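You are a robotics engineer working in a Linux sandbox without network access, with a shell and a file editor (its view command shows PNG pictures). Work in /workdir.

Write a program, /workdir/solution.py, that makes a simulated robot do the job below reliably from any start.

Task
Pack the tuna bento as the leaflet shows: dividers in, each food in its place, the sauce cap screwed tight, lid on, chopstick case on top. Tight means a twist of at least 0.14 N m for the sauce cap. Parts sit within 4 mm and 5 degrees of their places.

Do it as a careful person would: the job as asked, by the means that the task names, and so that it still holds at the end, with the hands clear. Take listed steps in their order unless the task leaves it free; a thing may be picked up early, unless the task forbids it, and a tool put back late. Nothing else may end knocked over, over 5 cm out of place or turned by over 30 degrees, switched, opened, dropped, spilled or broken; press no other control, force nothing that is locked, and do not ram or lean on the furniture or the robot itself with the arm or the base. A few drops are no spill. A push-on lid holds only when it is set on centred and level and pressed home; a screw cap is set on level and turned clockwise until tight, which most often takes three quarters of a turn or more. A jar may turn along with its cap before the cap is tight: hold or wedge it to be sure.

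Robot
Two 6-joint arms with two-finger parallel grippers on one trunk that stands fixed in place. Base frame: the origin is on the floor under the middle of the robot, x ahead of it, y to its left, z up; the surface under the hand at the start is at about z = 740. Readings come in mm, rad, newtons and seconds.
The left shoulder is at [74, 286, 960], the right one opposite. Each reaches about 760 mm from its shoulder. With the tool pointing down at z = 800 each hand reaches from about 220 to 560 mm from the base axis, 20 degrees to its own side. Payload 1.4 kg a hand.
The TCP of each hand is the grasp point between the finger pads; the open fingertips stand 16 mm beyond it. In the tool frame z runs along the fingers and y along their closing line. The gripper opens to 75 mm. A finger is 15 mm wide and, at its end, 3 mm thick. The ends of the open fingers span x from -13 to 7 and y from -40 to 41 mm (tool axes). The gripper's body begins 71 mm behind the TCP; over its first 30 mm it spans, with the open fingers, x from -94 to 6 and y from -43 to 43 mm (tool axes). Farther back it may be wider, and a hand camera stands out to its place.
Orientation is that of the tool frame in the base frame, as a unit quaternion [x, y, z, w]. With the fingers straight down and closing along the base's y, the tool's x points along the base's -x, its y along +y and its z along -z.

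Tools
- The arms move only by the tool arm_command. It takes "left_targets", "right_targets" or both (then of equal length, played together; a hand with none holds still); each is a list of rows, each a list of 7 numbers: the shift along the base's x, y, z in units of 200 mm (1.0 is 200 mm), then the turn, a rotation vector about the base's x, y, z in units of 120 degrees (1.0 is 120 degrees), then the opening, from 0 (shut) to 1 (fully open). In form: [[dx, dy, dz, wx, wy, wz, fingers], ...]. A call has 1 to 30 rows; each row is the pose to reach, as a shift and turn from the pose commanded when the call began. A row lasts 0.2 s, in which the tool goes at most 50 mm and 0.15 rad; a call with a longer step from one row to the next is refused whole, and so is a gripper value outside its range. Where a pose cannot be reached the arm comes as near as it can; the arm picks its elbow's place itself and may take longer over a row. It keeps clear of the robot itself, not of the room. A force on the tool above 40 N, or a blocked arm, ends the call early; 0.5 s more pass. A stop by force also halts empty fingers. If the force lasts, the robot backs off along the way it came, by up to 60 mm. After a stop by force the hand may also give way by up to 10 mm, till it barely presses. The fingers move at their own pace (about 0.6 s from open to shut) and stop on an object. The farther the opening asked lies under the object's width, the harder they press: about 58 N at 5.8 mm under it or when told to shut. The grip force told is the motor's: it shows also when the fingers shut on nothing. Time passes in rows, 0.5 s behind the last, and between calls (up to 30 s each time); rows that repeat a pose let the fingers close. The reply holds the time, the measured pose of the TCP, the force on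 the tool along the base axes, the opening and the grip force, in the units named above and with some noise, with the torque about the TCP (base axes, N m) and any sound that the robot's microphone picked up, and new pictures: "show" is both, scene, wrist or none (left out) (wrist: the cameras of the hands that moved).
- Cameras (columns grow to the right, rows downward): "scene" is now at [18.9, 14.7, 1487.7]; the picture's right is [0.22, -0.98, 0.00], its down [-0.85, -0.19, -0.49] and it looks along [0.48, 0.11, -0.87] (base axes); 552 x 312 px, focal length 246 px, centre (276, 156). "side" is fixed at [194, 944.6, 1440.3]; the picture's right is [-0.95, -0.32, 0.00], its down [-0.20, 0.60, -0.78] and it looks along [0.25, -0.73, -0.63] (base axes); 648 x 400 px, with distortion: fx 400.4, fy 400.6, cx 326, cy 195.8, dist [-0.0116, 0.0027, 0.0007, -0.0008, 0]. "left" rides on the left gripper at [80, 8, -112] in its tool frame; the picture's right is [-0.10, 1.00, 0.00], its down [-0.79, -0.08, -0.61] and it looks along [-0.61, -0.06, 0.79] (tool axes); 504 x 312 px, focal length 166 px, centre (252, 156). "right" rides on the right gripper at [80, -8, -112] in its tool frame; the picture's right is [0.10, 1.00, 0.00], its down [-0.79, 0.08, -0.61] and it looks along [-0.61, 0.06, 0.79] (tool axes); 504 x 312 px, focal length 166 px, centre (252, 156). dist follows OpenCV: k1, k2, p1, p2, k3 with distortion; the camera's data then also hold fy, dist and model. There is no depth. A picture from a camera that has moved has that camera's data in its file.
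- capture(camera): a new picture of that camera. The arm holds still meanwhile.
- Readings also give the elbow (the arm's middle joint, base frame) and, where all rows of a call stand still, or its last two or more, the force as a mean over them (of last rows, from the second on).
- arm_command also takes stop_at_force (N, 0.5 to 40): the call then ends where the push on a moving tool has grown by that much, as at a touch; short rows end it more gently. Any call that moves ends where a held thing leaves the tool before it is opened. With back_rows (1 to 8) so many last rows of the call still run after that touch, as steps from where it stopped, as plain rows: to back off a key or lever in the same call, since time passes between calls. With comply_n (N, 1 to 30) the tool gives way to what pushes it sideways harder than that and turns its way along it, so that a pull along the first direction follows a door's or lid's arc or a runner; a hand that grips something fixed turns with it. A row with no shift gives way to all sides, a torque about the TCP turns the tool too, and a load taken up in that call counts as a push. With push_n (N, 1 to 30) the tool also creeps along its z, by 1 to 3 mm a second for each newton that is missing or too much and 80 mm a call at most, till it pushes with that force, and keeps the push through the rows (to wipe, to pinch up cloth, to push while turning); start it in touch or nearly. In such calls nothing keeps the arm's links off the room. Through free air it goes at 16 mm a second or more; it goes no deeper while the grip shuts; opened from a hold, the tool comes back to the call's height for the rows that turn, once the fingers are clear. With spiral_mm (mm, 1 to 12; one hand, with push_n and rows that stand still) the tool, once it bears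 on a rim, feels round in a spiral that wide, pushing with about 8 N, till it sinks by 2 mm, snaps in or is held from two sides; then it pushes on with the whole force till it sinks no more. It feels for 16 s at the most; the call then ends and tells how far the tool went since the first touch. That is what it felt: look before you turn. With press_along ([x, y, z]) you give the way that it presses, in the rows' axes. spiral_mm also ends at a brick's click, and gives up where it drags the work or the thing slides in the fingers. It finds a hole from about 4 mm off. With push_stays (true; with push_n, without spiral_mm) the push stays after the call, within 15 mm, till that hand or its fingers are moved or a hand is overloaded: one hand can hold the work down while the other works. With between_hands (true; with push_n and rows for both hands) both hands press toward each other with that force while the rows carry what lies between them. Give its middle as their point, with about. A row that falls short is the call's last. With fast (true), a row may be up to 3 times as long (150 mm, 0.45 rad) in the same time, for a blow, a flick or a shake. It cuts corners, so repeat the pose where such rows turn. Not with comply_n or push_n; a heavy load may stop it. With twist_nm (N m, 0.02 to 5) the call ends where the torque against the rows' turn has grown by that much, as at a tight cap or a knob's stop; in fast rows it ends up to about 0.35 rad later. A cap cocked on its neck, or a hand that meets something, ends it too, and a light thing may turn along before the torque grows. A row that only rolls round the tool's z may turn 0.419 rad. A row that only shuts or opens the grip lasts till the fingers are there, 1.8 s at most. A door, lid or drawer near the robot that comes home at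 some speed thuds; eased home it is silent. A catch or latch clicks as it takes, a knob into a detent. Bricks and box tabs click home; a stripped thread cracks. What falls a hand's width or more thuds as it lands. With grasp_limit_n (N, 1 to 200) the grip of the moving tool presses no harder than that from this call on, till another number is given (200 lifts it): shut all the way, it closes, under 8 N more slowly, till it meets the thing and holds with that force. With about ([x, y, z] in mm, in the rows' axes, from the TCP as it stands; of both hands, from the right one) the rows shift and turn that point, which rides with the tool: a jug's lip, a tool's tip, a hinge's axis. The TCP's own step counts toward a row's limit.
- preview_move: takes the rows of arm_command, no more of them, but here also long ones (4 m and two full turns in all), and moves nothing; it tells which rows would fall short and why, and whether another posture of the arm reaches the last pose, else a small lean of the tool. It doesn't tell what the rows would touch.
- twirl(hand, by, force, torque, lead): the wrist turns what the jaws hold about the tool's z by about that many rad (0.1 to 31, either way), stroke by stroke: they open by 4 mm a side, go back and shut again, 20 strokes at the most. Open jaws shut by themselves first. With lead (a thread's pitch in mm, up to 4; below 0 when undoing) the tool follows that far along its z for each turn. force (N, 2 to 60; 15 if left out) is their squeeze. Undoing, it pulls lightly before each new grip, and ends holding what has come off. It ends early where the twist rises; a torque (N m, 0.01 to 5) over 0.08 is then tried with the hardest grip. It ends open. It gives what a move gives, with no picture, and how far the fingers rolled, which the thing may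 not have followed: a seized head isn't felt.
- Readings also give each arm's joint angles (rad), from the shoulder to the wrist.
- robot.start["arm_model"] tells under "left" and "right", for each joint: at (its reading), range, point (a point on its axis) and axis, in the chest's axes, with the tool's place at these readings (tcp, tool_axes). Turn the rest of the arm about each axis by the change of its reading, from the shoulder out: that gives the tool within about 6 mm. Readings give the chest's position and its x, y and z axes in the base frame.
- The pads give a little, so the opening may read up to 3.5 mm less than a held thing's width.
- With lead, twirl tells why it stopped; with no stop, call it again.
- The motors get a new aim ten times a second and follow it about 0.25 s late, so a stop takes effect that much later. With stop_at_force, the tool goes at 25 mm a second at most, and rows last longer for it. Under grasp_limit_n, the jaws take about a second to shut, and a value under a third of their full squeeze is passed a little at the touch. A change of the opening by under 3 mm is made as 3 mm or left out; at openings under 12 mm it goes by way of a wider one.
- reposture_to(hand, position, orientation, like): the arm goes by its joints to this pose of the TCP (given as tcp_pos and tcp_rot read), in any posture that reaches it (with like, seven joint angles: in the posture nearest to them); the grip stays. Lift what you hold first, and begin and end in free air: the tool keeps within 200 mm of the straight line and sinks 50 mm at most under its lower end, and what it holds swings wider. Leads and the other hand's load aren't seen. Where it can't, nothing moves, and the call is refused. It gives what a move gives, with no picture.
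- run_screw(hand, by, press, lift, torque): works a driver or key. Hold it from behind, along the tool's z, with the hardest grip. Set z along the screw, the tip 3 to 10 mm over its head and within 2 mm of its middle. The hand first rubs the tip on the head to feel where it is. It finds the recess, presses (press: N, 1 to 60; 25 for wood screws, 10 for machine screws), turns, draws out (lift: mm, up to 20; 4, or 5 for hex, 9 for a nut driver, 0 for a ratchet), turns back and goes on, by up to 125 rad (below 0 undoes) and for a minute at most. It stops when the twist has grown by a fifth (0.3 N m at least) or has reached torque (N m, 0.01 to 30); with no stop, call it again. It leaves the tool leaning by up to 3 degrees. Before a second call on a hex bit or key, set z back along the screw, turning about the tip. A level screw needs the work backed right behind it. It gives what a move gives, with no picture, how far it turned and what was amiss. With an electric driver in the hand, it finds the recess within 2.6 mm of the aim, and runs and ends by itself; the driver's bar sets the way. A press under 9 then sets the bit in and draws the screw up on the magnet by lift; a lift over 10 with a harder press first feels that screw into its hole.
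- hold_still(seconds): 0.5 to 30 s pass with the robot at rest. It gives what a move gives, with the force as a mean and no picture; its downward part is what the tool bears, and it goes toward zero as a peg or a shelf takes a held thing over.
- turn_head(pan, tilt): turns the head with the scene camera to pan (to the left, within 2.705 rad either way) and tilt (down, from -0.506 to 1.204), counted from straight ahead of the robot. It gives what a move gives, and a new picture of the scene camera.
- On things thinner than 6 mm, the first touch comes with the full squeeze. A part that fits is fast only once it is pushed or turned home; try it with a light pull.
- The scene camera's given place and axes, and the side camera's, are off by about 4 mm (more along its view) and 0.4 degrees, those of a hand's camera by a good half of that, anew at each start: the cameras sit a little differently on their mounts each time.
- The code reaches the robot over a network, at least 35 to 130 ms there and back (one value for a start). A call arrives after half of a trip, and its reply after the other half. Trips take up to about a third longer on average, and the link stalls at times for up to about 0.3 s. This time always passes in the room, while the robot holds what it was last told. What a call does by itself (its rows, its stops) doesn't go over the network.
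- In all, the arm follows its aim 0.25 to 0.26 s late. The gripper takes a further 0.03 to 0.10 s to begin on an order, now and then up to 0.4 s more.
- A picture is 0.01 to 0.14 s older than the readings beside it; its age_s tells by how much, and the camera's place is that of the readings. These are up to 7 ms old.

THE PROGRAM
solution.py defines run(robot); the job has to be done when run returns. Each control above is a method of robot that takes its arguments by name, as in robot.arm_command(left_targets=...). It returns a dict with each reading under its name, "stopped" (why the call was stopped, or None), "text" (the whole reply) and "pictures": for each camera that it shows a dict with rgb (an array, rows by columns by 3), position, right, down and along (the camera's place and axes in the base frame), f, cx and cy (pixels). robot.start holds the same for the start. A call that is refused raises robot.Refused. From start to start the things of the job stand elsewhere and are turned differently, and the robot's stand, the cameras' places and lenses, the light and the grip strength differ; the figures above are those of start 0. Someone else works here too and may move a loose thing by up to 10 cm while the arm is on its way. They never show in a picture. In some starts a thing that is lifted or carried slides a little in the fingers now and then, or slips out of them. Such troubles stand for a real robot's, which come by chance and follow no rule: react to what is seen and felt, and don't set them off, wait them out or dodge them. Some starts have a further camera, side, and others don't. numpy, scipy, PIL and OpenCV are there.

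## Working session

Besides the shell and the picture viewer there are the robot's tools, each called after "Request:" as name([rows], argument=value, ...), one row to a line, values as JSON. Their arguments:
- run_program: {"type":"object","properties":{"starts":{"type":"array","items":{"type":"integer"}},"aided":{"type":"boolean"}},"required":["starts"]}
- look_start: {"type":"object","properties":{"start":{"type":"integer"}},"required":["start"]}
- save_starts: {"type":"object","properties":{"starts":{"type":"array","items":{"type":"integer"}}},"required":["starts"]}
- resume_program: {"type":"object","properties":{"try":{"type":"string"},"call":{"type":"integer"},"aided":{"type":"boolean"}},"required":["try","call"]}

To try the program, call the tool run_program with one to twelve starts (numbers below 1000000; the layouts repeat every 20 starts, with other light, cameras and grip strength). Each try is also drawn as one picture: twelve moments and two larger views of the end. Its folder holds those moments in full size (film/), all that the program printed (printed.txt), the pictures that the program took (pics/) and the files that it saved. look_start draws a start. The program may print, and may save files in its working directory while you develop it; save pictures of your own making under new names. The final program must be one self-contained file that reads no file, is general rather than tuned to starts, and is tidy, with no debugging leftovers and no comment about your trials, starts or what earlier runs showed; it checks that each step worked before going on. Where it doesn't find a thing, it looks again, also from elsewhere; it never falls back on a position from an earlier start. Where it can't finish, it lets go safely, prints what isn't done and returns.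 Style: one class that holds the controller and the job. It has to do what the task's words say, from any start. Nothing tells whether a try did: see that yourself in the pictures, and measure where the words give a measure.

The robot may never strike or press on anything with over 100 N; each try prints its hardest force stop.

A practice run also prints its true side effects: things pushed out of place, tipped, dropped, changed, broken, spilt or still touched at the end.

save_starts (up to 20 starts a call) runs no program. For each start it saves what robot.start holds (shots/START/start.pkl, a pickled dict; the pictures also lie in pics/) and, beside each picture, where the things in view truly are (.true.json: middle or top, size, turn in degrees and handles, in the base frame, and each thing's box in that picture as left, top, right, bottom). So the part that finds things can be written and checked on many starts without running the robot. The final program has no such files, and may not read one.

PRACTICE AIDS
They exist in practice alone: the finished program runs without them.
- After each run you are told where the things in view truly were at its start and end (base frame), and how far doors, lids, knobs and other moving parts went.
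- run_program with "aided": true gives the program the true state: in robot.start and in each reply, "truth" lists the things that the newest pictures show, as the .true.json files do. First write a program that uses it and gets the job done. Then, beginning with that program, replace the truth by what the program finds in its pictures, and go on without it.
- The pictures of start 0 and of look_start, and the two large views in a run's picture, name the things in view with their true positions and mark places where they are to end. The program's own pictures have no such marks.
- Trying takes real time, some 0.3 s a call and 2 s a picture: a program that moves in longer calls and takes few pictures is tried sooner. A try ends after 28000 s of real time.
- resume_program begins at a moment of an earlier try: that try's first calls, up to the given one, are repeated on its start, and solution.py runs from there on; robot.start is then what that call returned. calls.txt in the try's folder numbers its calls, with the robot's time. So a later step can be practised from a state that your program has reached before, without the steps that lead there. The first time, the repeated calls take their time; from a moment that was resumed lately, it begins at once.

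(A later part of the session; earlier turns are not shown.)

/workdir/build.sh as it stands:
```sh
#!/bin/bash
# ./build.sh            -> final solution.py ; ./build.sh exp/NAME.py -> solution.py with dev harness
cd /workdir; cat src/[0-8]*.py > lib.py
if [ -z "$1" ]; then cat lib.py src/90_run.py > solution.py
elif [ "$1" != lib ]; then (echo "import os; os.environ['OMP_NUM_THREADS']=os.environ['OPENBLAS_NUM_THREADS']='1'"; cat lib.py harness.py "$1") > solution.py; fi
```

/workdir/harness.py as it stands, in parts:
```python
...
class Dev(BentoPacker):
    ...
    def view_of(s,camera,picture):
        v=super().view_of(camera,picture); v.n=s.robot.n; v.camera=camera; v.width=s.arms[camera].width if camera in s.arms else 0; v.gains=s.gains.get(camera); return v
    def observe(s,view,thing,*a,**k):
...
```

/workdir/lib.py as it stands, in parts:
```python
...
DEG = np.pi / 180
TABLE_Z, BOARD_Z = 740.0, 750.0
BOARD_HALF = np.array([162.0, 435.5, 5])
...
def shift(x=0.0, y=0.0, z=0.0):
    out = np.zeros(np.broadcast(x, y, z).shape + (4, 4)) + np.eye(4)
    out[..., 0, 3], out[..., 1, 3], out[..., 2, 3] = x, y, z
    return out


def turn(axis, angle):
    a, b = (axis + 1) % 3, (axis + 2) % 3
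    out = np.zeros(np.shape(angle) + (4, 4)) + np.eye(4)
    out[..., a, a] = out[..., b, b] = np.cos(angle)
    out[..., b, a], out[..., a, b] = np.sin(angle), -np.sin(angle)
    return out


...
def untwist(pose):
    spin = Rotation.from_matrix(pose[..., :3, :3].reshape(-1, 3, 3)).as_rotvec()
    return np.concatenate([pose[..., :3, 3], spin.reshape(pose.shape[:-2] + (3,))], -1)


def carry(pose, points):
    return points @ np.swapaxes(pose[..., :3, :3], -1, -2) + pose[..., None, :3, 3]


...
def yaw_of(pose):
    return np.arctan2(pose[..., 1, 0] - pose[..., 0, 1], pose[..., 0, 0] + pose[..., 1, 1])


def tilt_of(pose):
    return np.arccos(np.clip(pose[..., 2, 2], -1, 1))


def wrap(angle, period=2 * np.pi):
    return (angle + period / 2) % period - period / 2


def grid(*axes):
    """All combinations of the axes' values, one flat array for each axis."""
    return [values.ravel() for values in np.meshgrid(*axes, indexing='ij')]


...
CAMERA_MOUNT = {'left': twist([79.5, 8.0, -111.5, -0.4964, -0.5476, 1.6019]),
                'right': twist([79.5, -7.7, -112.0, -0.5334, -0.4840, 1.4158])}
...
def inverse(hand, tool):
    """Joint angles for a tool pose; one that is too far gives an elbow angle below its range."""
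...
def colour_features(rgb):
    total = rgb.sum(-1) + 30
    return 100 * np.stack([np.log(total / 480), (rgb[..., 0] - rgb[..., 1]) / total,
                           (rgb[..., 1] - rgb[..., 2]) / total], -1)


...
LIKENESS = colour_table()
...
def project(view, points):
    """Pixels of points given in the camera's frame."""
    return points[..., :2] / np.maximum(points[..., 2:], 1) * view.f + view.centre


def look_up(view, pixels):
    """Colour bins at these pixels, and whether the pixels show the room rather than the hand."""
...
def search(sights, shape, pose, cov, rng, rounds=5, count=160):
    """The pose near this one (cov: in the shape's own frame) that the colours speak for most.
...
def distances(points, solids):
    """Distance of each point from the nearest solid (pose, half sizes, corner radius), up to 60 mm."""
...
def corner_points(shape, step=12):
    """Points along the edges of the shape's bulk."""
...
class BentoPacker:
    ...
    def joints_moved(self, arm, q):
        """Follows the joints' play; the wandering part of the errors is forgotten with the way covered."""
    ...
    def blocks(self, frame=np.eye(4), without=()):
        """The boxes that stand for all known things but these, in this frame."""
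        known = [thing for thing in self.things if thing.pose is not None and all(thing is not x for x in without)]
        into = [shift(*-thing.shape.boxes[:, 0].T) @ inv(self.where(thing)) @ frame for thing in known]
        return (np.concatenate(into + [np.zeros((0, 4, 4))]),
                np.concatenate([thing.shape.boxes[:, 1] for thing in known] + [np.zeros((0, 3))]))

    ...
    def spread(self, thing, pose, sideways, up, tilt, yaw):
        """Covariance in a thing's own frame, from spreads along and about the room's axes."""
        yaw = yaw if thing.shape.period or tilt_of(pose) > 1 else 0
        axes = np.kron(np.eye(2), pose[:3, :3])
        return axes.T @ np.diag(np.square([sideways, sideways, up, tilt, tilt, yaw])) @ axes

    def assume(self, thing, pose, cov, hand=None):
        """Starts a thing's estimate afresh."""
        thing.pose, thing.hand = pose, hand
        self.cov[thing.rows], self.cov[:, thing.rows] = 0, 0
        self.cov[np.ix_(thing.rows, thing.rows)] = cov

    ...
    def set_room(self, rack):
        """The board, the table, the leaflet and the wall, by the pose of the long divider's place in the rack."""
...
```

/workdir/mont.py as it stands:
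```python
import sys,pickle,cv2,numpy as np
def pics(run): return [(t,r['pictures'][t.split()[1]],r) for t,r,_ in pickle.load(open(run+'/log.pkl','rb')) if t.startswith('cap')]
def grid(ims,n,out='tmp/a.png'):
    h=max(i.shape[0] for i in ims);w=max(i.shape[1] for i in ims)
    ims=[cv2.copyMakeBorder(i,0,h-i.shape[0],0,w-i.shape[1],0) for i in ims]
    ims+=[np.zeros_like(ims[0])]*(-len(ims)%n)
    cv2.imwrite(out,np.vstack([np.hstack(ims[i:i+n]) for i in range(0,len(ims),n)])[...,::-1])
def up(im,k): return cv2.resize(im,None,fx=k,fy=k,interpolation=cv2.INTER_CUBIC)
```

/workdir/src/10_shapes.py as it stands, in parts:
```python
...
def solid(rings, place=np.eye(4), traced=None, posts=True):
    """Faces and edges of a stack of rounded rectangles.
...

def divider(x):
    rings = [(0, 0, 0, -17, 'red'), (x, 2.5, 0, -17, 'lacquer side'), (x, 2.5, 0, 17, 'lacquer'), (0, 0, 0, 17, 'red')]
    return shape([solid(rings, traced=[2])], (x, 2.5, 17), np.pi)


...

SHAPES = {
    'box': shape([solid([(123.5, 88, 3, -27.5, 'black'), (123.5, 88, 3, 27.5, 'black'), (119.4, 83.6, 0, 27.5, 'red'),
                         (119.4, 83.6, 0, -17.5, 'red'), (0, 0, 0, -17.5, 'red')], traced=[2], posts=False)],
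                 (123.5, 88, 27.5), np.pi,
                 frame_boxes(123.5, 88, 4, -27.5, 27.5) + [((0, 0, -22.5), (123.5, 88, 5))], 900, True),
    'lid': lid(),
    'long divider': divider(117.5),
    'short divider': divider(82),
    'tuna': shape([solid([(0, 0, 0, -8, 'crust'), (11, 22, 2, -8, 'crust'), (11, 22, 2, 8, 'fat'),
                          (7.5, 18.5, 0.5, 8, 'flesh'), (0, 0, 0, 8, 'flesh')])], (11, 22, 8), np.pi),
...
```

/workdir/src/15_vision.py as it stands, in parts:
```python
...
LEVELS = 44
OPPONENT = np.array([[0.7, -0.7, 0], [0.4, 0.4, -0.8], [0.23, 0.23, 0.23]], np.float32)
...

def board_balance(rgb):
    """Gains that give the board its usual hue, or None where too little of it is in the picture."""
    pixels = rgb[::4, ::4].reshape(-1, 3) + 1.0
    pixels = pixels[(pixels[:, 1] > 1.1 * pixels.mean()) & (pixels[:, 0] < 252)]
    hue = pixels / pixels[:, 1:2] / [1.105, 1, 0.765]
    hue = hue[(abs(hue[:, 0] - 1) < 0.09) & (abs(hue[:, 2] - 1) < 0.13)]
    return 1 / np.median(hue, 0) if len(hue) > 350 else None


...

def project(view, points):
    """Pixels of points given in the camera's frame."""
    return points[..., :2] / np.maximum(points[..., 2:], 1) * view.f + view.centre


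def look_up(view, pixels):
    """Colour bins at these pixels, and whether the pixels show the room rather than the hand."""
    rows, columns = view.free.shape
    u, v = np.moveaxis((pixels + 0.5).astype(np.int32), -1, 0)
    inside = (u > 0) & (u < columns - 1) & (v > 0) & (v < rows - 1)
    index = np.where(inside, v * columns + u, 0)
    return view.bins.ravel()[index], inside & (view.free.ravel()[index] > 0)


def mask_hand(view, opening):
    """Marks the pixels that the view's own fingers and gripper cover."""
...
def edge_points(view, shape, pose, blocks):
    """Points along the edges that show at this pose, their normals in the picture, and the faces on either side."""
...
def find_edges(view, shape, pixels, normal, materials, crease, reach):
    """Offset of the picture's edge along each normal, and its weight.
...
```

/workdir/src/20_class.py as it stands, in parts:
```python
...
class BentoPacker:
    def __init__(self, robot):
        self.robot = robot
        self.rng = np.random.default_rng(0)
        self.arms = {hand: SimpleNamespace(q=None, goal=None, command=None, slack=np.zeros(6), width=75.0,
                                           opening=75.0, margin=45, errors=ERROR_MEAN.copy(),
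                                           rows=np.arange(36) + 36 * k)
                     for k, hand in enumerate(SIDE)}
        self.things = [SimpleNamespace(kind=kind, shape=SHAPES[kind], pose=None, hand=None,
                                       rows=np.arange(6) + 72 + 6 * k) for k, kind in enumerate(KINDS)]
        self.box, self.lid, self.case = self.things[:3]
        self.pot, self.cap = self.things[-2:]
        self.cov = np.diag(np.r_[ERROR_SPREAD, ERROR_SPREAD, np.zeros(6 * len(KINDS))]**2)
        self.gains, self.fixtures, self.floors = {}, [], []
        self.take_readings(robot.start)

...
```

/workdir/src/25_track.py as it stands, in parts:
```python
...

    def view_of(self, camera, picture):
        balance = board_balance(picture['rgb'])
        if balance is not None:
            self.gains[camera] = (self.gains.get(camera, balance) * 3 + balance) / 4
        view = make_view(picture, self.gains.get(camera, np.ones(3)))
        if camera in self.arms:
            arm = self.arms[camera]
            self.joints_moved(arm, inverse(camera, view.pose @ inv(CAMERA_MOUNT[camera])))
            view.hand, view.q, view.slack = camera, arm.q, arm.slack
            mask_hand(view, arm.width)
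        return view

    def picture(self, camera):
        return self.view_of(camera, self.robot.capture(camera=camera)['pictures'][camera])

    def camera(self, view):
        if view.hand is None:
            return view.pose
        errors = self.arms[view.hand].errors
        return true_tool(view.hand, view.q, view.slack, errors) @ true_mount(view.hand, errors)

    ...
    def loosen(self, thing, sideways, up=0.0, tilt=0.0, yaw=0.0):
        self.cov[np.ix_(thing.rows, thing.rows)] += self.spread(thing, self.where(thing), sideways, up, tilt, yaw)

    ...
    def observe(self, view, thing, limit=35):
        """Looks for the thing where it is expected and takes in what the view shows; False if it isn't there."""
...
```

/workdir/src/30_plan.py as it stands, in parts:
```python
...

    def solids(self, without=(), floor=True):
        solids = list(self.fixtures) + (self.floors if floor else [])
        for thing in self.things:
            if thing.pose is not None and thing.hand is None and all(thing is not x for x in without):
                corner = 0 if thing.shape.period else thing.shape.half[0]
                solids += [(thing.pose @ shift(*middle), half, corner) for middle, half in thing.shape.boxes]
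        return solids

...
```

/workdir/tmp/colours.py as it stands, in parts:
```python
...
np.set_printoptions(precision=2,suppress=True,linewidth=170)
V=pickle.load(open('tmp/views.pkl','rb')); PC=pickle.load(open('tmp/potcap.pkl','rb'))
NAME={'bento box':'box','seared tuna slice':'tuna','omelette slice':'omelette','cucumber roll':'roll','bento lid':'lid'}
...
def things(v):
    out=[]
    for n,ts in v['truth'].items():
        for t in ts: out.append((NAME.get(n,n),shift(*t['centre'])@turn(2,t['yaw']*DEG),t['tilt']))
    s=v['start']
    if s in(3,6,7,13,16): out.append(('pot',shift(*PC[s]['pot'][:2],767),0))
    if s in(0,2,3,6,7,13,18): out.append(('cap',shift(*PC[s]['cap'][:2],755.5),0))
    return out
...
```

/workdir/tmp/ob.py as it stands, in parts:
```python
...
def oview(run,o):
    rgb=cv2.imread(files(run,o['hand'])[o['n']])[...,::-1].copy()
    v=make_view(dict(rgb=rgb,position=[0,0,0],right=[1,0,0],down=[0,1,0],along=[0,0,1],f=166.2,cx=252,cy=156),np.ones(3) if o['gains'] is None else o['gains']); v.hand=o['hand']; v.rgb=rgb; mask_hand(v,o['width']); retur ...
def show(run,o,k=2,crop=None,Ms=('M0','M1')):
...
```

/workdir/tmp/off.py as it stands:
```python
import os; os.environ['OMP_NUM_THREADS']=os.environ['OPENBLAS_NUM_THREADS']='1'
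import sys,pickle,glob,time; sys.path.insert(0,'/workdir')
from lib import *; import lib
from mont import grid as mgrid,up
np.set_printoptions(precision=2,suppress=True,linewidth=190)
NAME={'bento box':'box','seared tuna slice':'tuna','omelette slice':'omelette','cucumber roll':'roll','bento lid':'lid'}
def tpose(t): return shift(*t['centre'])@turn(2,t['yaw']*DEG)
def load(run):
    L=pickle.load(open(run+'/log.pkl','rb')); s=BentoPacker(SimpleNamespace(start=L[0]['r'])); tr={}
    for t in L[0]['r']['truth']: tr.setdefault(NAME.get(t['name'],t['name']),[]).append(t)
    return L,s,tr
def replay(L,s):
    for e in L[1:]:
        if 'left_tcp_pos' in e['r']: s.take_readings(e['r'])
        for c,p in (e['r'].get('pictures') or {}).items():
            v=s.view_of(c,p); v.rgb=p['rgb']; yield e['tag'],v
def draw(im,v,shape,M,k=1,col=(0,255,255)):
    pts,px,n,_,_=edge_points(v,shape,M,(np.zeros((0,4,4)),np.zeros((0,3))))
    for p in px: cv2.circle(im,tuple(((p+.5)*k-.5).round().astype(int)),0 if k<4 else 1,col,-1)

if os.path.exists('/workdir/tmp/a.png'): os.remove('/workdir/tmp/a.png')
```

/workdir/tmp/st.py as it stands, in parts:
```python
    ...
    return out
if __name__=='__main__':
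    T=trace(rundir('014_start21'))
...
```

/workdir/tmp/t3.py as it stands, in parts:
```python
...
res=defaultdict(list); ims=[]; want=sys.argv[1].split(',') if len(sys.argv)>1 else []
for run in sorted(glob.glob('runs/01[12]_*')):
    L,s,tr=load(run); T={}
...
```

```bash
cd /workdir; cat > src/17_match.py <<'E'
def covered(view, blocks):
    """A copy of the view in which these blocks (camera frame) count as not seen."""
    free = view.free.copy()
    for into, half in zip(*blocks):
        corners = carry(inv(into), np.c_[tuple(grid([-1, 1], [-1, 1], [-1, 1]))] * half)
        if corners[:, 2].min() > 10:
            cv2.fillConvexPoly(free, cv2.convexHull(project(view, corners).round().astype(np.int32)), 0)
    return SimpleNamespace(**{**vars(view), 'free': free})


def resting_turns(shape):
    """The ways in which a thing may lie, upright first, each with the height of its middle."""
    x, y, z = shape.half
    ways = [(np.eye(4), z)]
    if y < 50 > x:
        ways += [(turn(1, np.pi / 2), x), (turn(1, np.pi), z)] + [(turn(0, np.pi / 2), y)] * bool(shape.period)
    return ways


def matches(sights, shape, rest, region, count, cell=3.0):
    """Places and yaws at which the shape's top, turned by `rest`, matches the pictures best.

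    region is (least x, least y, greatest x, greatest y, height of the top).
    """
    xs, ys = np.arange(region[0], region[2], cell), np.arange(region[1], region[3], cell)
    ground = np.c_[tuple(grid(xs, ys, region[4:]))].astype(np.float32)
    upward = (shape.normal[shape.face] @ rest[2, :3]).clip(0)
    materials = np.unique(shape.material[shape.face[upward > 0.3]])
    maps, weights = np.zeros((len(materials), len(ground)), np.float32), 1e-4
    for view, to_camera, _ in sights:
        points = carry(to_camera.astype(np.float32), ground)
        bins, seen = look_up(view, project(view, points))
        weight = seen * (points[:, 2] > 30) * (view.f / norm(points, axis=1))**2
        maps, weights = maps + LIKENESS[materials[:, None], bins] * weight, weights + weight
    maps = (maps / weights).astype(np.float32).reshape(-1, len(xs), len(ys))
    reach = int(norm(shape.half) / cell) + 1
    span = shape.period if rest[2, 2]**2 > 0.5 else 2 * np.pi
    yaws = np.arange(0, span + 1e-3, min(0.5, 6 / shape.half.max()))
    best, best_yaw = np.full(maps.shape[1:], -np.inf), np.zeros(maps.shape[1:])
    for yaw in yaws:
        cells = (carry(turn(2, yaw) @ rest, shape.points)[:, :2] / cell).round().astype(int) + reach
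        score = 0
        for material, likeness in zip(materials, maps):
            kernel = np.zeros((2 * reach + 1,) * 2, np.float32)
            np.add.at(kernel, tuple(cells.T), upward * (shape.material[shape.face] == material) * shape.patch)
            score = score + cv2.filter2D(likeness, -1, kernel, borderType=cv2.BORDER_CONSTANT)
        best_yaw[score > best], best = yaw, np.maximum(best, score)
    found = []
    while len(found) < count and best.max() > 0:
        i, j = np.unravel_index(best.argmax(), best.shape)
        found.append(shift(xs[i], ys[j]) @ turn(2, best_yaw[i, j]) @ rest)
        best[np.hypot(*np.meshgrid(xs - xs[i], ys - ys[j], indexing='ij')) < 24] = 0
    return found


E
cat > src/27_find.py <<'E'
    # ------------------------------------------------------------ finding

    def support(self, place):
        """Height of what lies under this place, and whether a step or a wall is near enough to lean on."""
        if self.board is None:
            return BOARD_Z, False
        if self.box.pose is not None and self.box.hand is None:
            inside = carry(inv(self.box.pose), np.array([[place[0], place[1], self.box.pose[2, 3]]]))[0]
            if (abs(inside) < self.box.shape.half).all():
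                return carry(self.box.pose, inside[None] * [1, 1, 0] + [0, 0, FLOOR_Z])[0, 2], True
        beyond = (abs(carry(inv(self.board), np.array([[place[0], place[1], 0]]))[0, :2]) - BOARD_HALF[:2]).max()
        return (BOARD_Z if beyond < 0 else TABLE_Z), -8 < beyond < 26

    def resting(self, thing, pose, height, sideways, yaw):
        """The pose at which the thing would rest at this place, and how sure that is."""
        level, leans = self.support(pose[:2, 3])
        pose = shift(z=level + height - pose[2, 3]) @ pose
        if thing.shape.half.max() > 50:
            return pose, self.spread(thing, pose, sideways, 3, 0.025, yaw)
        if leans:
            return shift(z=3 * (level != BOARD_Z)) @ pose, self.spread(thing, pose, sideways, 4, 0.22, yaw)
        return pose, self.spread(thing, pose, sideways, 1, 0.01, yaw)

    def candidates(self, views, thing, region, count):
        """Where a thing of this kind may be: area and share that agree, pose and its covariance."""
        sights, shape, found = self.sights(views, thing), thing.shape, []
        walls = lambda blocks: [part[blocks[1][:, :2].min(1) < (50 if shape.half.max() < 50 else 500)] for part in blocks]
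        masked = [(covered(view, walls(blocks)), to_camera, blocks) for view, to_camera, blocks in sights]
        for way, (rest, height) in enumerate(resting_turns(shape)):
            top = BOARD_Z + (height if shape.half.max() > 50 else 2 * height - 2)
            for match in matches(masked, shape, rest, [*region, top], count):
                pose, cov = self.resting(thing, match, height, 4 + shape.half.max() / 30, min(0.2, 5 / shape.half.max()))
                near = [sight for sight in masked if look_up(sight[0], project(sight[0], carry(sight[1], pose[None, :3, 3])))[1]
                        or shape.half.max() > 50]
                near = sorted(near, key=lambda sight: norm((sight[1] @ pose)[:3, 3]) / sight[0].f)[:3]
                if near:
                    pose, area, share = search(near, shape, pose, cov, self.rng)
                    found.append(SimpleNamespace(merit=area * share * (0.8 if way else 1), share=share, pose=pose, cov=cov,
                                                 kind=thing.kind))
        return [each for each in found if each.share > 0.15]

    def identify(self, views, things, region):
        """Gives these things the places that suit them best in the views; returns those that got none."""
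        missing, found = list(things), []
        for thing in missing:
            thing.pose, thing.hand = None, None
        for kind in sorted({thing.kind for thing in missing}):
            alike = [thing for thing in missing if thing.kind == kind]
            found += self.candidates(views, alike[0], region, len(alike) + 3)
        self.found = found
        for each in sorted(found, key=lambda each: -each.merit):
            thing = next((thing for thing in missing if thing.kind == each.kind), None)
            if thing is not None:
                core = carry(each.pose, corner_points(thing.shape) * 0.5)
                if distances(core, self.solids(room=False)).min() > 0:
                    self.assume(thing, each.pose, each.cov)
                    missing = [other for other in missing if other is not thing]
        return missing

E
python - <<'E'
p='/workdir/src/30_plan.py'; s=open(p).read()
s=s.replace("""    def solids(self, without=(), floor=True):
        solids = list(self.fixtures) + (self.floors if floor else [])""","""    def solids(self, without=(), floor=True, room=True):
        solids = self.fixtures + self.floors * floor if room else []""")
open(p,'w').write(s)
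p='/workdir/src/20_class.py'; s=open(p).read()
s=s.replace("self.gains, self.fixtures, self.floors = {}, [], []","self.gains, self.fixtures, self.floors, self.board = {}, [], [], None")
open(p,'w').write(s)
p='/workdir/src/10_shapes.py'; s=open(p).read()
s=s.replace("""def divider(x):
    rings = [(0, 0, 0, -17, 'red'), (x, 2.5, 0, -17, 'lacquer side'), (x, 2.5, 0, 17, 'lacquer'), (0, 0, 0, 17, 'red')]
    return shape([solid(rings, traced=[2])], (x, 2.5, 17), np.pi)
""","""def divider(x, y=0):
    return solid([(0, 0, 0, -17, 'red'), (x, 2.5, 0, -17, 'lacquer side'), (x, 2.5, 0, 17, 'lacquer'),
                  (0, 0, 0, 17, 'red')], shift(y=y), traced=[2])
""")
s=s.replace("""    'long divider': divider(117.5),
    'short divider': divider(82),
""","""    'long divider': shape([divider(117.5)], (117.5, 2.5, 17), np.pi),
    'short divider': shape([divider(82)], (82, 2.5, 17), np.pi),
    'rack': shape([divider(117.5, 38), divider(82), divider(82, -38)], (117.5, 40, 17), 2 * np.pi, count=900),
""")
s=s.replace("SHAPES = {","FLOOR_Z = -17.5\nSHAPES = {")
open(p,'w').write(s)
E
./build.sh lib; cat > tmp/t4.py <<'E'
from off import *
ims=[]
for run in sorted(glob.glob('runs/01[12]_*')):
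    L,s,tr=load(run); v=[v for tag,v in replay(L[:8],s) if tag=='head'][0]; t0=time.time(); R=(150,-520,800,800)
    rack=SimpleNamespace(kind='rack',shape=SHAPES['rack'],pose=None,hand=None,rows=s.things[3].rows); s.things.append(rack); out=[]
    for th in (s.box,rack,s.lid,s.case):
        s.identify([v],[th],R); f=sorted(s.found,key=lambda e:-e.merit); t={'rack':'short divider'}.get(th.kind,th.kind)
        if th.pose is None: out.append(th.kind+' NONE'); continue
        d=untwist(inv(tpose(max(tr[t],key=lambda t:t['centre'][0])))@th.pose) if t in tr else np.r_[th.pose[:3,3],0,0,yaw_of(th.pose)]
        out.append('%s %.2f %.0f/%.0f (%.0f %.0f %.1f)'%(th.kind,f[0].share,f[0].merit,f[1].merit if len(f)>1 else 0,d[0],d[1],wrap(d[5],np.pi)*57))
    print(run[-2:],*out,'%.1fs'%(time.time()-t0),sep=' | ')
    im=v.rgb.copy()
    for th in (s.box,rack,s.lid,s.case):
        if th.pose is not None: draw(im,v,th.shape,inv(v.pose)@th.pose)
    ims.append(im[:260,:500])
mgrid(ims,3)
E
python tmp/t4.py
```

```text
t0 | box 0.60 15792/14849 (-3 -1 0.9) | rack 0.72 5583/4519 (-3 -2 1.2) | lid 0.99 8298/8037 (-290 281 73.8) | case 0.60 1777/1743 (487 274 -0.5) | 2.4s
t9 | box 0.65 19192/17410 (-9 -8 1.0) | rack 0.63 4615/2508 (7 2 0.7) | lid 0.85 7665/6876 (174 478 2.9) | case 0.61 1829/1279 (481 212 -7.9) | 2.2s
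11 | box 0.49 10822/9013 (1 3 -0.7) | rack NONE | lid 0.48 2553/1918 (-366 -250 -34.9) | case 0.26 357/0 (483 324 0.5) | 2.2s
13 | box 0.51 11558/11224 (-8 -4 1.8) | rack NONE | lid 0.70 5314/5224 (258 -326 67.3) | case 0.21 213/196 (436 218 0.8) | 2.3s
16 | box 0.64 19144/17183 (-5 5 1.5) | rack 0.72 5216/2724 (-3 1 -0.3) | lid 0.98 6279/5437 (-355 -287 -11.4) | case 0.73 2562/2043 (433 228 -1.5) | 2.2s
18 | box 0.53 12849/12105 (9 9 -0.0) | rack NONE | lid 0.64 4510/4070 (320 -76 -83.8) | case 0.25 328/268 (500 339 -13.9) | 2.3s
19 | box 0.51 11935/11920 (-2 -4 1.6) | rack NONE | lid 0.74 6160/5378 (-526 -20 -62.7) | case 0.40 756/729 (479 226 0.7) | 2.2s
t2 | box 0.61 16730/15558 (-10 -5 -1.4) | rack 0.63 3987/3669 (7 5 -0.1) | lid 0.73 5459/4206 (-2 -4 0.5) | case 0.58 1603/1529 (438 222 -1.0) | 2.2s
t3 | box 0.52 12667/11756 (0 -2 -1.0) | rack 0.78 6905/3750 (1 -7 -0.6) | lid 0.65 4182/3406 (166 1024 -48.1) | case 0.58 1618/1597 (495 423 20.0) | 2.2s
t5 | box 0.38 6626/6506 (8 10 -1.5) | rack 0.55 3517/2149 (5 4 0.8) | lid 0.81 7133/6879 (-262 395 62.8) | case 0.58 1577/1483 (441 254 7.3) | 2.1s
t6 | box 0.56 14461/13989 (1 1 0.1) | rack 0.69 5558/3842 (4 -3 0.9) | lid 0.85 8028/6949 (-229 467 37.0) | case 0.57 1643/1420 (498 327 -1.0) | 2.2s
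t7 | box 0.60 17096/16711 (-7 10 0.9) | rack 0.68 4901/2422 (0 -12 -0.1) | lid 0.84 5175/3418 (-104 -315 -15.6) | case 0.44 1131/1090 (433 449 -12.4) | 2.4s
```

```bash
cd /workdir; cat > tmp/t5.py <<'E'
from off import *
PAL=np.array([[200,190,130],[170,120,60],[90,40,0],[128,128,128],[255,0,0],[0,0,0],[120,60,60],[255,0,140],[255,220,200],[130,110,0],[255,255,0],[255,255,255],[0,200,0],[255,150,200]],'u1')
def classes(v): return PAL[LIKENESS[:14].argmax(0)[v.bins]]
if __name__=='__main__':
    ims=[]
    for n in(11,13,19,5):
        L,s,tr=load(f'runs/012_start{n}'); v=[v for tag,v in replay(L[:8],s) if tag=='head'][0]; g=s.gains['scene']
        ims+=[up(v.rgb[60:230,110:430],2),cv2.resize(classes(v)[60:230,110:430],None,fx=2,fy=2,interpolation=0)]
        P=lambda p:project(v,carry(inv(v.pose),np.array([p],float)))[0].round().astype(int)[::-1]
        f=lambda p:colour_features(v.rgb[tuple(P(p))]*g*105/v.rgb.mean())
        print(n,g,v.rgb.mean().round(),'box',f(np.array(tr['box'][0]['centre'])-[0,0,15]),'board',f(np.array(tr['long divider'][0]['centre'])+[-60,200,-17]))
    mgrid(ims,2)
E
python tmp/t5.py
```

```text
11 [1.   1.   0.92] 133.0 box [-57.04  46.31   5.28] board [13.24  2.53 10.67]
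13 [1.02 1.   0.9 ] 104.0 box [-64.05  51.4    5.36] board [ 1.37  5.34 11.57]
19 [1.  1.  0.9] 106.0 box [-68.1   55.04   5.31] board [13.89  4.67 10.31]
5 [1.   1.   0.99] 124.0 box [-52.43  48.91   4.32] board [21.67  2.23  6.88]
```

View /workdir/tmp/a.png

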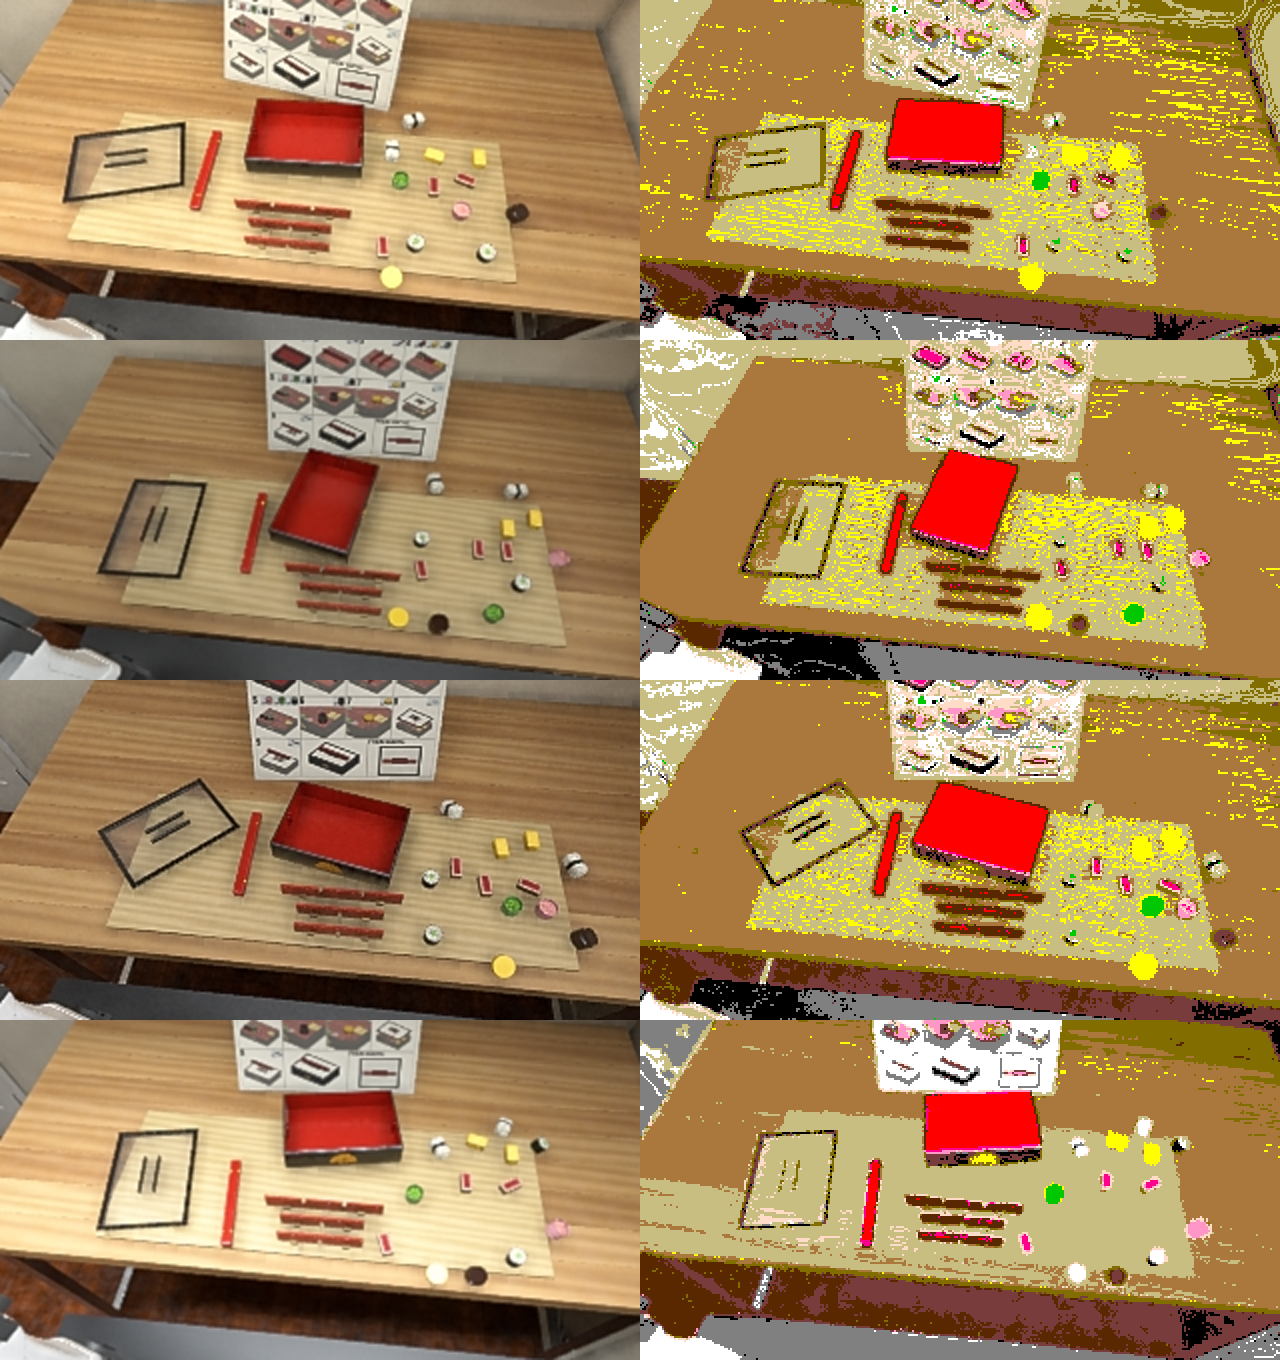

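```bash
cd /workdir; python - <<'E'
p='src/15_vision.py'; s=open(p).read()
a=s.index("def board_balance"); b=s.index("def project")
s=s[:a]+'''def board_balance(pixels):
    """Gains that give the board its usual hue, from pixels most of which show it; None if they are too few."""
    pixels = pixels[(pixels[:, 1] > 50) & (pixels[:, 0] < 252)] + 1.0
    hue = pixels / pixels[:, 1:2] / [1.105, 1, 0.765]
    hue = hue[(abs(hue[:, 0] - 1) < 0.2) & (abs(hue[:, 2] - 1) < 0.25)]
    if len(hue) < 150:
        return None
    return 1 / np.median(hue[hue[:, 0] < np.quantile(hue[:, 0], 0.25) + 0.04], 0)


def make_view(picture):
    pose = shift(*picture['position'])
    pose[:3, :3] = Rotation.from_matrix(np.c_[picture['right'], picture['down'], picture['along']]).as_matrix()
    return SimpleNamespace(pose=pose, hand=None, f=picture['f'], centre=np.array([picture['cx'], picture['cy']]) - 0.5,
                           bins=picture['rgb'].reshape(-1, 3), free=np.ones(picture['rgb'].shape[:2], np.uint8))


def develop(view, rgb, gains):
    """Evens out light and colour cast, and sorts the pixels into colour bins."""
    rgb = rgb.astype(np.float32) * (gains * 105 / rgb.mean()).astype(np.float32)
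    level = np.minimum(np.sqrt(cv2.GaussianBlur(rgb, (0, 0), 0.5) / 400) * LEVELS, LEVELS - 1).astype(np.int32)
    view.bins = level.reshape(-1, 3) @ np.array([LEVELS**2, LEVELS, 1], np.int32)
    view.colour = cv2.GaussianBlur(rgb @ OPPONENT.T, (0, 0), 0.6)


'''+s[b:]
s=s.replace("return view.bins.ravel()[index], inside","return view.bins[index], inside")
open(p,'w').write(s)
p='src/25_track.py'; s=open(p).read()
a=s.index("    def view_of"); b=s.index("    def picture")
s=s[:a]+'''    def view_of(self, camera, picture):
        view = make_view(picture)
        if camera in self.arms:
            arm = self.arms[camera]
            self.joints_moved(arm, inverse(camera, view.pose @ inv(CAMERA_MOUNT[camera])))
            view.hand, view.q, view.slack = camera, arm.q, arm.slack
            mask_hand(view, arm.width)
        spots = np.c_[tuple(grid(np.linspace(-0.9, 0.9, 30), np.linspace(-0.95, 0.95, 70), [1]))] * BOARD_HALF
        board = shift(470, 80, BOARD_Z - 5) if self.board is None else self.board
        pixels, seen = look_up(view, project(view, carry(inv(self.camera(view)) @ board, spots)))
        balance = board_balance(pixels[seen])
        if balance is not None:
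            self.gains.setdefault(camera, []).append(balance)
        develop(view, picture['rgb'], np.median(self.gains.get(camera, [np.ones(3)])[-9:], 0))
        return view

'''+s[b:]
open(p,'w').write(s)
p='src/17_match.py'; s=open(p).read()
s=s.replace("    reach = int(norm","    maps -= np.array([cv2.GaussianBlur(each, (0, 0), 30 / cell) for each in maps])\n    reach = int(norm")
s=s.replace("def matches(","""def outline_share(view, shape, pose, blocks):
    \"\"\"The share of the shape's edges that the picture shows at this pose (camera frame).\"\"\"
    _, pixels, normal, materials, crease = edge_points(view, shape, pose, blocks)
    if len(pixels) < 8:
        return 0.0
    return np.mean(find_edges(view, shape, pixels, normal, materials, crease, 2)[1] > 0)


def matches(""")
open(p,'w').write(s)
p='src/27_find.py'; s=open(p).read()
s=s.replace("""                    found.append(SimpleNamespace(merit=area * share * (0.8 if way else 1), share=share, pose=pose, cov=cov,
                                                 kind=thing.kind))""","""                    outline = np.mean([outline_share(view, shape, to_camera @ pose, blocks) for view, to_camera, blocks in near])
                    found.append(SimpleNamespace(merit=area * share * outline * (0.8 if way else 1), share=share, pose=pose, cov=cov,
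                                                 kind=thing.kind, outline=outline))""")
s=s.replace("if each.share > 0.15]","if each.share > 0.15 and each.outline > 0.25]")
open(p,'w').write(s)
p='src/10_shapes.py'; s=open(p).read()
s=s.replace("""def divider(x, y=0):
    return solid([(0, 0, 0, -17, 'red'), (x, 2.5, 0, -17, 'lacquer side'), (x, 2.5, 0, 17, 'lacquer'),
                  (0, 0, 0, 17, 'red')], shift(y=y), traced=[2])""","""def divider(x, y=0, top='lacquer'):
    return solid([(0, 0, 0, -17, top), (x, 2.5, 0, -17, 'lacquer side'), (x, 2.5, 0, 17, top), (0, 0, 0, 17, top)],
                 shift(y=y), traced=[2])""")
s=s.replace("shape([divider(117.5, 38), divider(82), divider(82, -38)], (117.5, 40, 17), 2 * np.pi, count=900)","shape([divider(x, y, 'lacquer side') for x, y in ((117.5, 38), (82, 0), (82, -38))], (117.5, 40, 17),\n                  2 * np.pi, count=900)")
open(p,'w').write(s)
p='tmp/ob.py'; s=open(p).read()
s=s.replace("cy=156),np.ones(3) if o['gains'] is None else o['gains']);","cy=156)); develop(v,rgb,np.ones(3) if o['gains'] is None else o['gains']);")
open(p,'w').write(s)
p='harness.py'; s=open(p).read()
s=s.replace("v.gains=s.gains.get(camera);","v.gains=np.median(s.gains.get(camera,[np.ones(3)])[-9:],0);")
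open(p,'w').write(s)
E
./build.sh lib; cat > tmp/t4.py <<'E'
from off import *
ims=[]; PC=pickle.load(open('tmp/potcap.pkl','rb')); SMALL=lambda s:[t for t in s.things if t.shape.half.max()<50]
def err(th,tr):
    t=min(tr[th.kind],key=lambda t:norm(t['centre']-th.pose[:3,3])); d=th.pose[:3,3]-t['centre']
    return t,norm(d[:2]),d[2],tilt_of(th.pose)*57,abs(wrap(yaw_of(th.pose)-t['yaw']*DEG,np.pi))*57*bool(th.shape.period)
for run in sorted(glob.glob('runs/01[12]_*')):
    if len(sys.argv)>1 and run.split('start')[1] not in sys.argv[1:]: continue
    L,s,tr=load(run); t0=time.time(); V=[]; out=[]
    for tag,v in replay(L,s):
        if tag=='head':
            rack=SimpleNamespace(kind='rack',shape=SHAPES['rack'],pose=None,hand=None,rows=s.things[3].rows); scene=v
            s.identify([v],[s.box],(200,-400,800,600)); s.things.append(rack); s.identify([v],[rack],(200,-400,800,600)); s.things.pop()
            if rack.pose is None: print(run,'no rack'); break
            out.append('rack %.2f %.2f %.0f'%(max(s.found,key=lambda e:e.merit).share,max(s.found,key=lambda e:e.merit).outline,norm(rack.pose[:2,3]-max(tr['short divider'],key=lambda t:t['centre'][0])['centre'][:2])))
            P=shift(*rack.pose[:2,3],767)@turn(2,wrap(yaw_of(rack.pose)+np.pi/2,np.pi)); s.set_room(P@shift(38))
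            for th,x in zip(s.things[3:6],(38,0,-38)): Q=P@shift(x)@turn(2,-np.pi/2); s.assume(th,Q,s.spread(th,Q,6,.5,.004,.02))
            s.loosen(s.box,5,0,0,.02)
        elif tag=='box':
            s.observe(v,s.box); V.append(v)
            if len(V)>4: [s.observe(v,th) for th in s.things[3:6]]
        elif v.hand: V.append(v); v.tag=tag
    x,y=s.things[3].pose[:2,3]; s.set_room(shift(x,y,767)); R=(x-150,y-520,x+330,y+600)
    VL=[v for v in V if v.hand=='left'][:7]+[v for v in V if getattr(v,'tag','')=='lid']; VR=[v for v in V if v.hand=='right'][:7]+[v for v in V if getattr(v,'tag','')=='over']
    t0=time.time(); miss=s.identify(VL,[s.lid,s.case],(x-170,y-50,x+330,y+600)); miss+=s.identify(VR+VL[:3],SMALL(s),(x-150,y-520,x+330,y+20))
    for th in s.things:
        if th.pose is not None and th.kind in tr:
            t,e,dz,tl,dy=err(th,tr)
            if e>8 or abs(tl-t['tilt'])>12 or(dy>8 and tl<45): out.append(f"{th.kind} off {e:.0f} dz {dz:.0f} tilt {tl:.0f}/{t['tilt']} yaw {dy:.0f}")
    print(run[-2:],*out,'MISSING',[t.kind for t in miss],'pot tilt %.0f'%(tilt_of(s.pot.pose)*57 if s.pot.pose is not None else -1),'%.0fs'%(time.time()-t0),sep=' | ')
    im=up(scene.rgb,2)
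    for th in s.things:
        if th.pose is not None: draw(im,scene,th.shape,inv(scene.pose)@th.pose,2); cv2.putText(im,th.kind[:2],tuple((project(scene,(inv(scene.pose)@th.pose)[:3,3])*2+[12,0]).astype(int)),0,.4,(0,0,255))
    ims.append(im[140:480,180:900])
mgrid(ims,2)
E
python tmp/t4.py
```

```text
t0 | rack 0.72 0.82 3 | tuna off 10 dz -0 tilt 0/0 yaw 1 | tuna off 10 dz 0 tilt 0/0 yaw 1 | tuna off 12 dz -1 tilt 0/0 yaw 3 | omelette off 12 dz 0 tilt 0/0 yaw 3 | omelette off 11 dz 0 tilt 0/0 yaw 1 | rice ball off 17 dz 8 tilt 3/0 yaw 1 | rice ball off 12 dz 2 tilt 5/90 yaw 1 | bean cup off 13 dz 0 tilt 89/20 yaw 0 | roll off 12 dz -1 tilt 21/30 yaw 0 | MISSING | ['pot'] | pot tilt -1 | 7s
t9 | rack 0.73 0.95 8 | box off 11 dz 1 tilt 0/0 yaw 1 | lid off 12 dz -1 tilt 0/0 yaw 1 | long divider off 8 dz -0 tilt 0/0 yaw 1 | tuna off 8 dz -0 tilt 0/0 yaw 0 | tuna off 10 dz 0 tilt 0/0 yaw 1 | tuna off 11 dz 0 tilt 0/0 yaw 1 | omelette off 14 dz 1 tilt 0/0 yaw 0 | omelette off 12 dz 1 tilt 0/0 yaw 5 | rice ball off 9 dz 0 tilt 0/90 yaw 2 | rice ball off 158 dz 1 tilt 0/0 yaw 68 | bean cup off 8 dz 5 tilt 11/24 yaw 0 | MISSING | [] | pot tilt 4 | 6s
11 | rack 0.81 0.97 7 | box off 12 dz 0 tilt 2/2 yaw 1 | lid off 13 dz -0 tilt 0/0 yaw 1 | tuna off 12 dz 0 tilt 0/0 yaw 1 | tuna off 13 dz -0 tilt 0/0 yaw 1 | tuna off 160 dz 0 tilt 179/0 yaw 50 | omelette off 13 dz 0 tilt 0/0 yaw 0 | omelette off 14 dz 1 tilt 0/0 yaw 3 | rice ball off 13 dz -0 tilt 0/0 yaw 2 | rice ball off 16 dz -0 tilt 0/90 yaw 3 | ginger cup off 13 dz 0 tilt 0/0 yaw 0 | bean cup off 11 dz 0 tilt 0/0 yaw 0 | roll off 12 dz -0 tilt 0/0 yaw 0 | roll off 9 dz -0 tilt 0/0 yaw 0 | MISSING | [] | pot tilt 169 | 5s
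13 | rack 0.83 0.90 5 | rice ball off 11 dz 4 tilt 3/90 yaw 1 | rice ball off 8 dz 0 tilt 0/0 yaw 6 | ginger cup off 7 dz 0 tilt 6/26 yaw 0 | MISSING | [] | pot tilt 0 | 6s
16 | rack 0.78 1.00 5 | box off 8 dz 1 tilt 0/0 yaw 1 | lid off 11 dz -0 tilt 0/0 yaw 1 | tuna off 10 dz 0 tilt 0/0 yaw 1 | tuna off 11 dz 1 tilt 0/0 yaw 2 | tuna off 387 dz -10 tilt 179/0 yaw 59 | omelette off 12 dz 0 tilt 0/0 yaw 1 | omelette off 10 dz 0 tilt 0/0 yaw 1 | rice ball off 10 dz 0 tilt 5/0 yaw 1 | rice ball off 13 dz 3 tilt 11/15 yaw 7 | roll off 8 dz -0 tilt 0/0 yaw 0 | MISSING | [] | pot tilt 0 | 6s
18 | rack 0.79 0.99 10 | box off 8 dz 0 tilt 0/0 yaw 0 | long divider off 8 dz -0 tilt 0/0 yaw 0 | short divider off 8 dz -0 tilt 0/0 yaw 0 | tuna off 12 dz -0 tilt 0/0 yaw 6 | tuna off 10 dz -0 tilt 0/0 yaw 2 | tuna off 11 dz -0 tilt 0/0 yaw 1 | omelette off 13 dz 0 tilt 8/0 yaw 11 | omelette off 11 dz 1 tilt 0/0 yaw 8 | rice ball off 9 dz 0 tilt 0/0 yaw 0 | rice ball off 11 dz 1 tilt 179/0 yaw 81 | ginger cup off 10 dz 0 tilt 0/0 yaw 0 | bean cup off 11 dz 0 tilt 0/0 yaw 0 | roll off 11 dz -1 tilt 5/19 yaw 0 | roll off 9 dz 0 tilt 0/0 yaw 0 | MISSING | [] | pot tilt 179 | 4s
19 | rack 0.81 0.87 8 | tuna off 9 dz 0 tilt 0/0 yaw 0 | tuna off 9 dz -0 tilt 0/0 yaw 0 | omelette off 10 dz 1 tilt 0/0 yaw 4 | omelette off 10 dz 0 tilt 0/0 yaw 3 | rice ball off 9 dz -0 tilt 0/90 yaw 1 | rice ball off 7 dz -3 tilt 161/27 yaw 76 | ginger cup off 9 dz -0 tilt 0/0 yaw 0 | bean cup off 9 dz 0 tilt 0/0 yaw 0 | MISSING | [] | pot tilt 8 | 6s
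t2 | rack 0.79 0.97 4 | tuna off 8 dz 1 tilt 0/0 yaw 2 | tuna off 13 dz 1 tilt 0/0 yaw 2 | tuna off 9 dz 1 tilt 0/0 yaw 1 | omelette off 11 dz 0 tilt 0/0 yaw 1 | omelette off 9 dz 0 tilt 0/0 yaw 1 | rice ball off 12 dz 5 tilt 170/0 yaw 1 | ginger cup off 10 dz 0 tilt 0/0 yaw 0 | bean cup off 11 dz 1 tilt 0/0 yaw 0 | roll off 14 dz -3 tilt 0/21 yaw 0 | roll off 15 dz -3 tilt 0/20 yaw 0 | MISSING | [] | pot tilt 4 | 6s
t3 | rack 0.82 0.96 8 | box off 12 dz 1 tilt 1/0 yaw 0 | long divider off 12 dz -0 tilt 0/0 yaw 0 | short divider off 12 dz -0 tilt 0/0 yaw 0 | short divider off 13 dz 1 tilt 0/0 yaw 0 | tuna off 9 dz -0 tilt 0/0 yaw 1 | tuna off 8 dz 0 tilt 0/0 yaw 0 | tuna off 10 dz -0 tilt 0/0 yaw 0 | omelette off 11 dz 0 tilt 0/0 yaw 4 | rice ball off 12 dz 2 tilt 5/90 yaw 3 | rice ball off 16 dz -1 tilt 0/0 yaw 9 | bean cup off 9 dz 1 tilt 0/0 yaw 0 | roll off 9 dz -0 tilt 0/0 yaw 0 | roll off 8 dz 0 tilt 0/0 yaw 0 | MISSING | ['lid'] | pot tilt 0 | 5s
t5 | rack 0.64 1.00 5 | short divider off 8 dz 1 tilt 0/0 yaw 0 | omelette off 8 dz 0 tilt 0/0 yaw 2 | rice ball off 3 dz 7 tilt 90/20 yaw 34 | ginger cup off 5 dz 0 tilt 5/23 yaw 0 | roll off 10 dz 3 tilt 147/29 yaw 0 | MISSING | [] | pot tilt 7 | 6s
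t6 | rack 0.79 0.85 5 | box off 11 dz -0 tilt 1/0 yaw 1 | lid off 19 dz -1 tilt 1/0 yaw 1 | omelette off 17 dz 0 tilt 0/0 yaw 2 | omelette off 16 dz -0 tilt 0/0 yaw 1 | rice ball off 132 dz 11 tilt 90/0 yaw 74 | ginger cup off 15 dz 0 tilt 0/0 yaw 0 | bean cup off 13 dz 0 tilt 0/0 yaw 0 | roll off 13 dz 2 tilt 90/90 yaw 0 | MISSING | ['tuna', 'tuna', 'tuna', 'rice ball', 'roll'] | pot tilt 0 | 5s
t7 | rack 0.77 0.99 14 | tuna off 10 dz -0 tilt 0/0 yaw 0 | tuna off 9 dz -1 tilt 0/0 yaw 1 | tuna off 9 dz 0 tilt 0/0 yaw 1 | omelette off 9 dz 0 tilt 0/0 yaw 1 | omelette off 9 dz 0 tilt 0/0 yaw 0 | rice ball off 9 dz 1 tilt 0/0 yaw 2 | rice ball off 19 dz 8 tilt 7/90 yaw 3 | ginger cup off 10 dz -3 tilt 5/0 yaw 0 | bean cup off 10 dz -5 tilt 0/22 yaw 0 | roll off 9 dz 1 tilt 0/0 yaw 0 | MISSING | ['pot'] | pot tilt -1 | 6s
```

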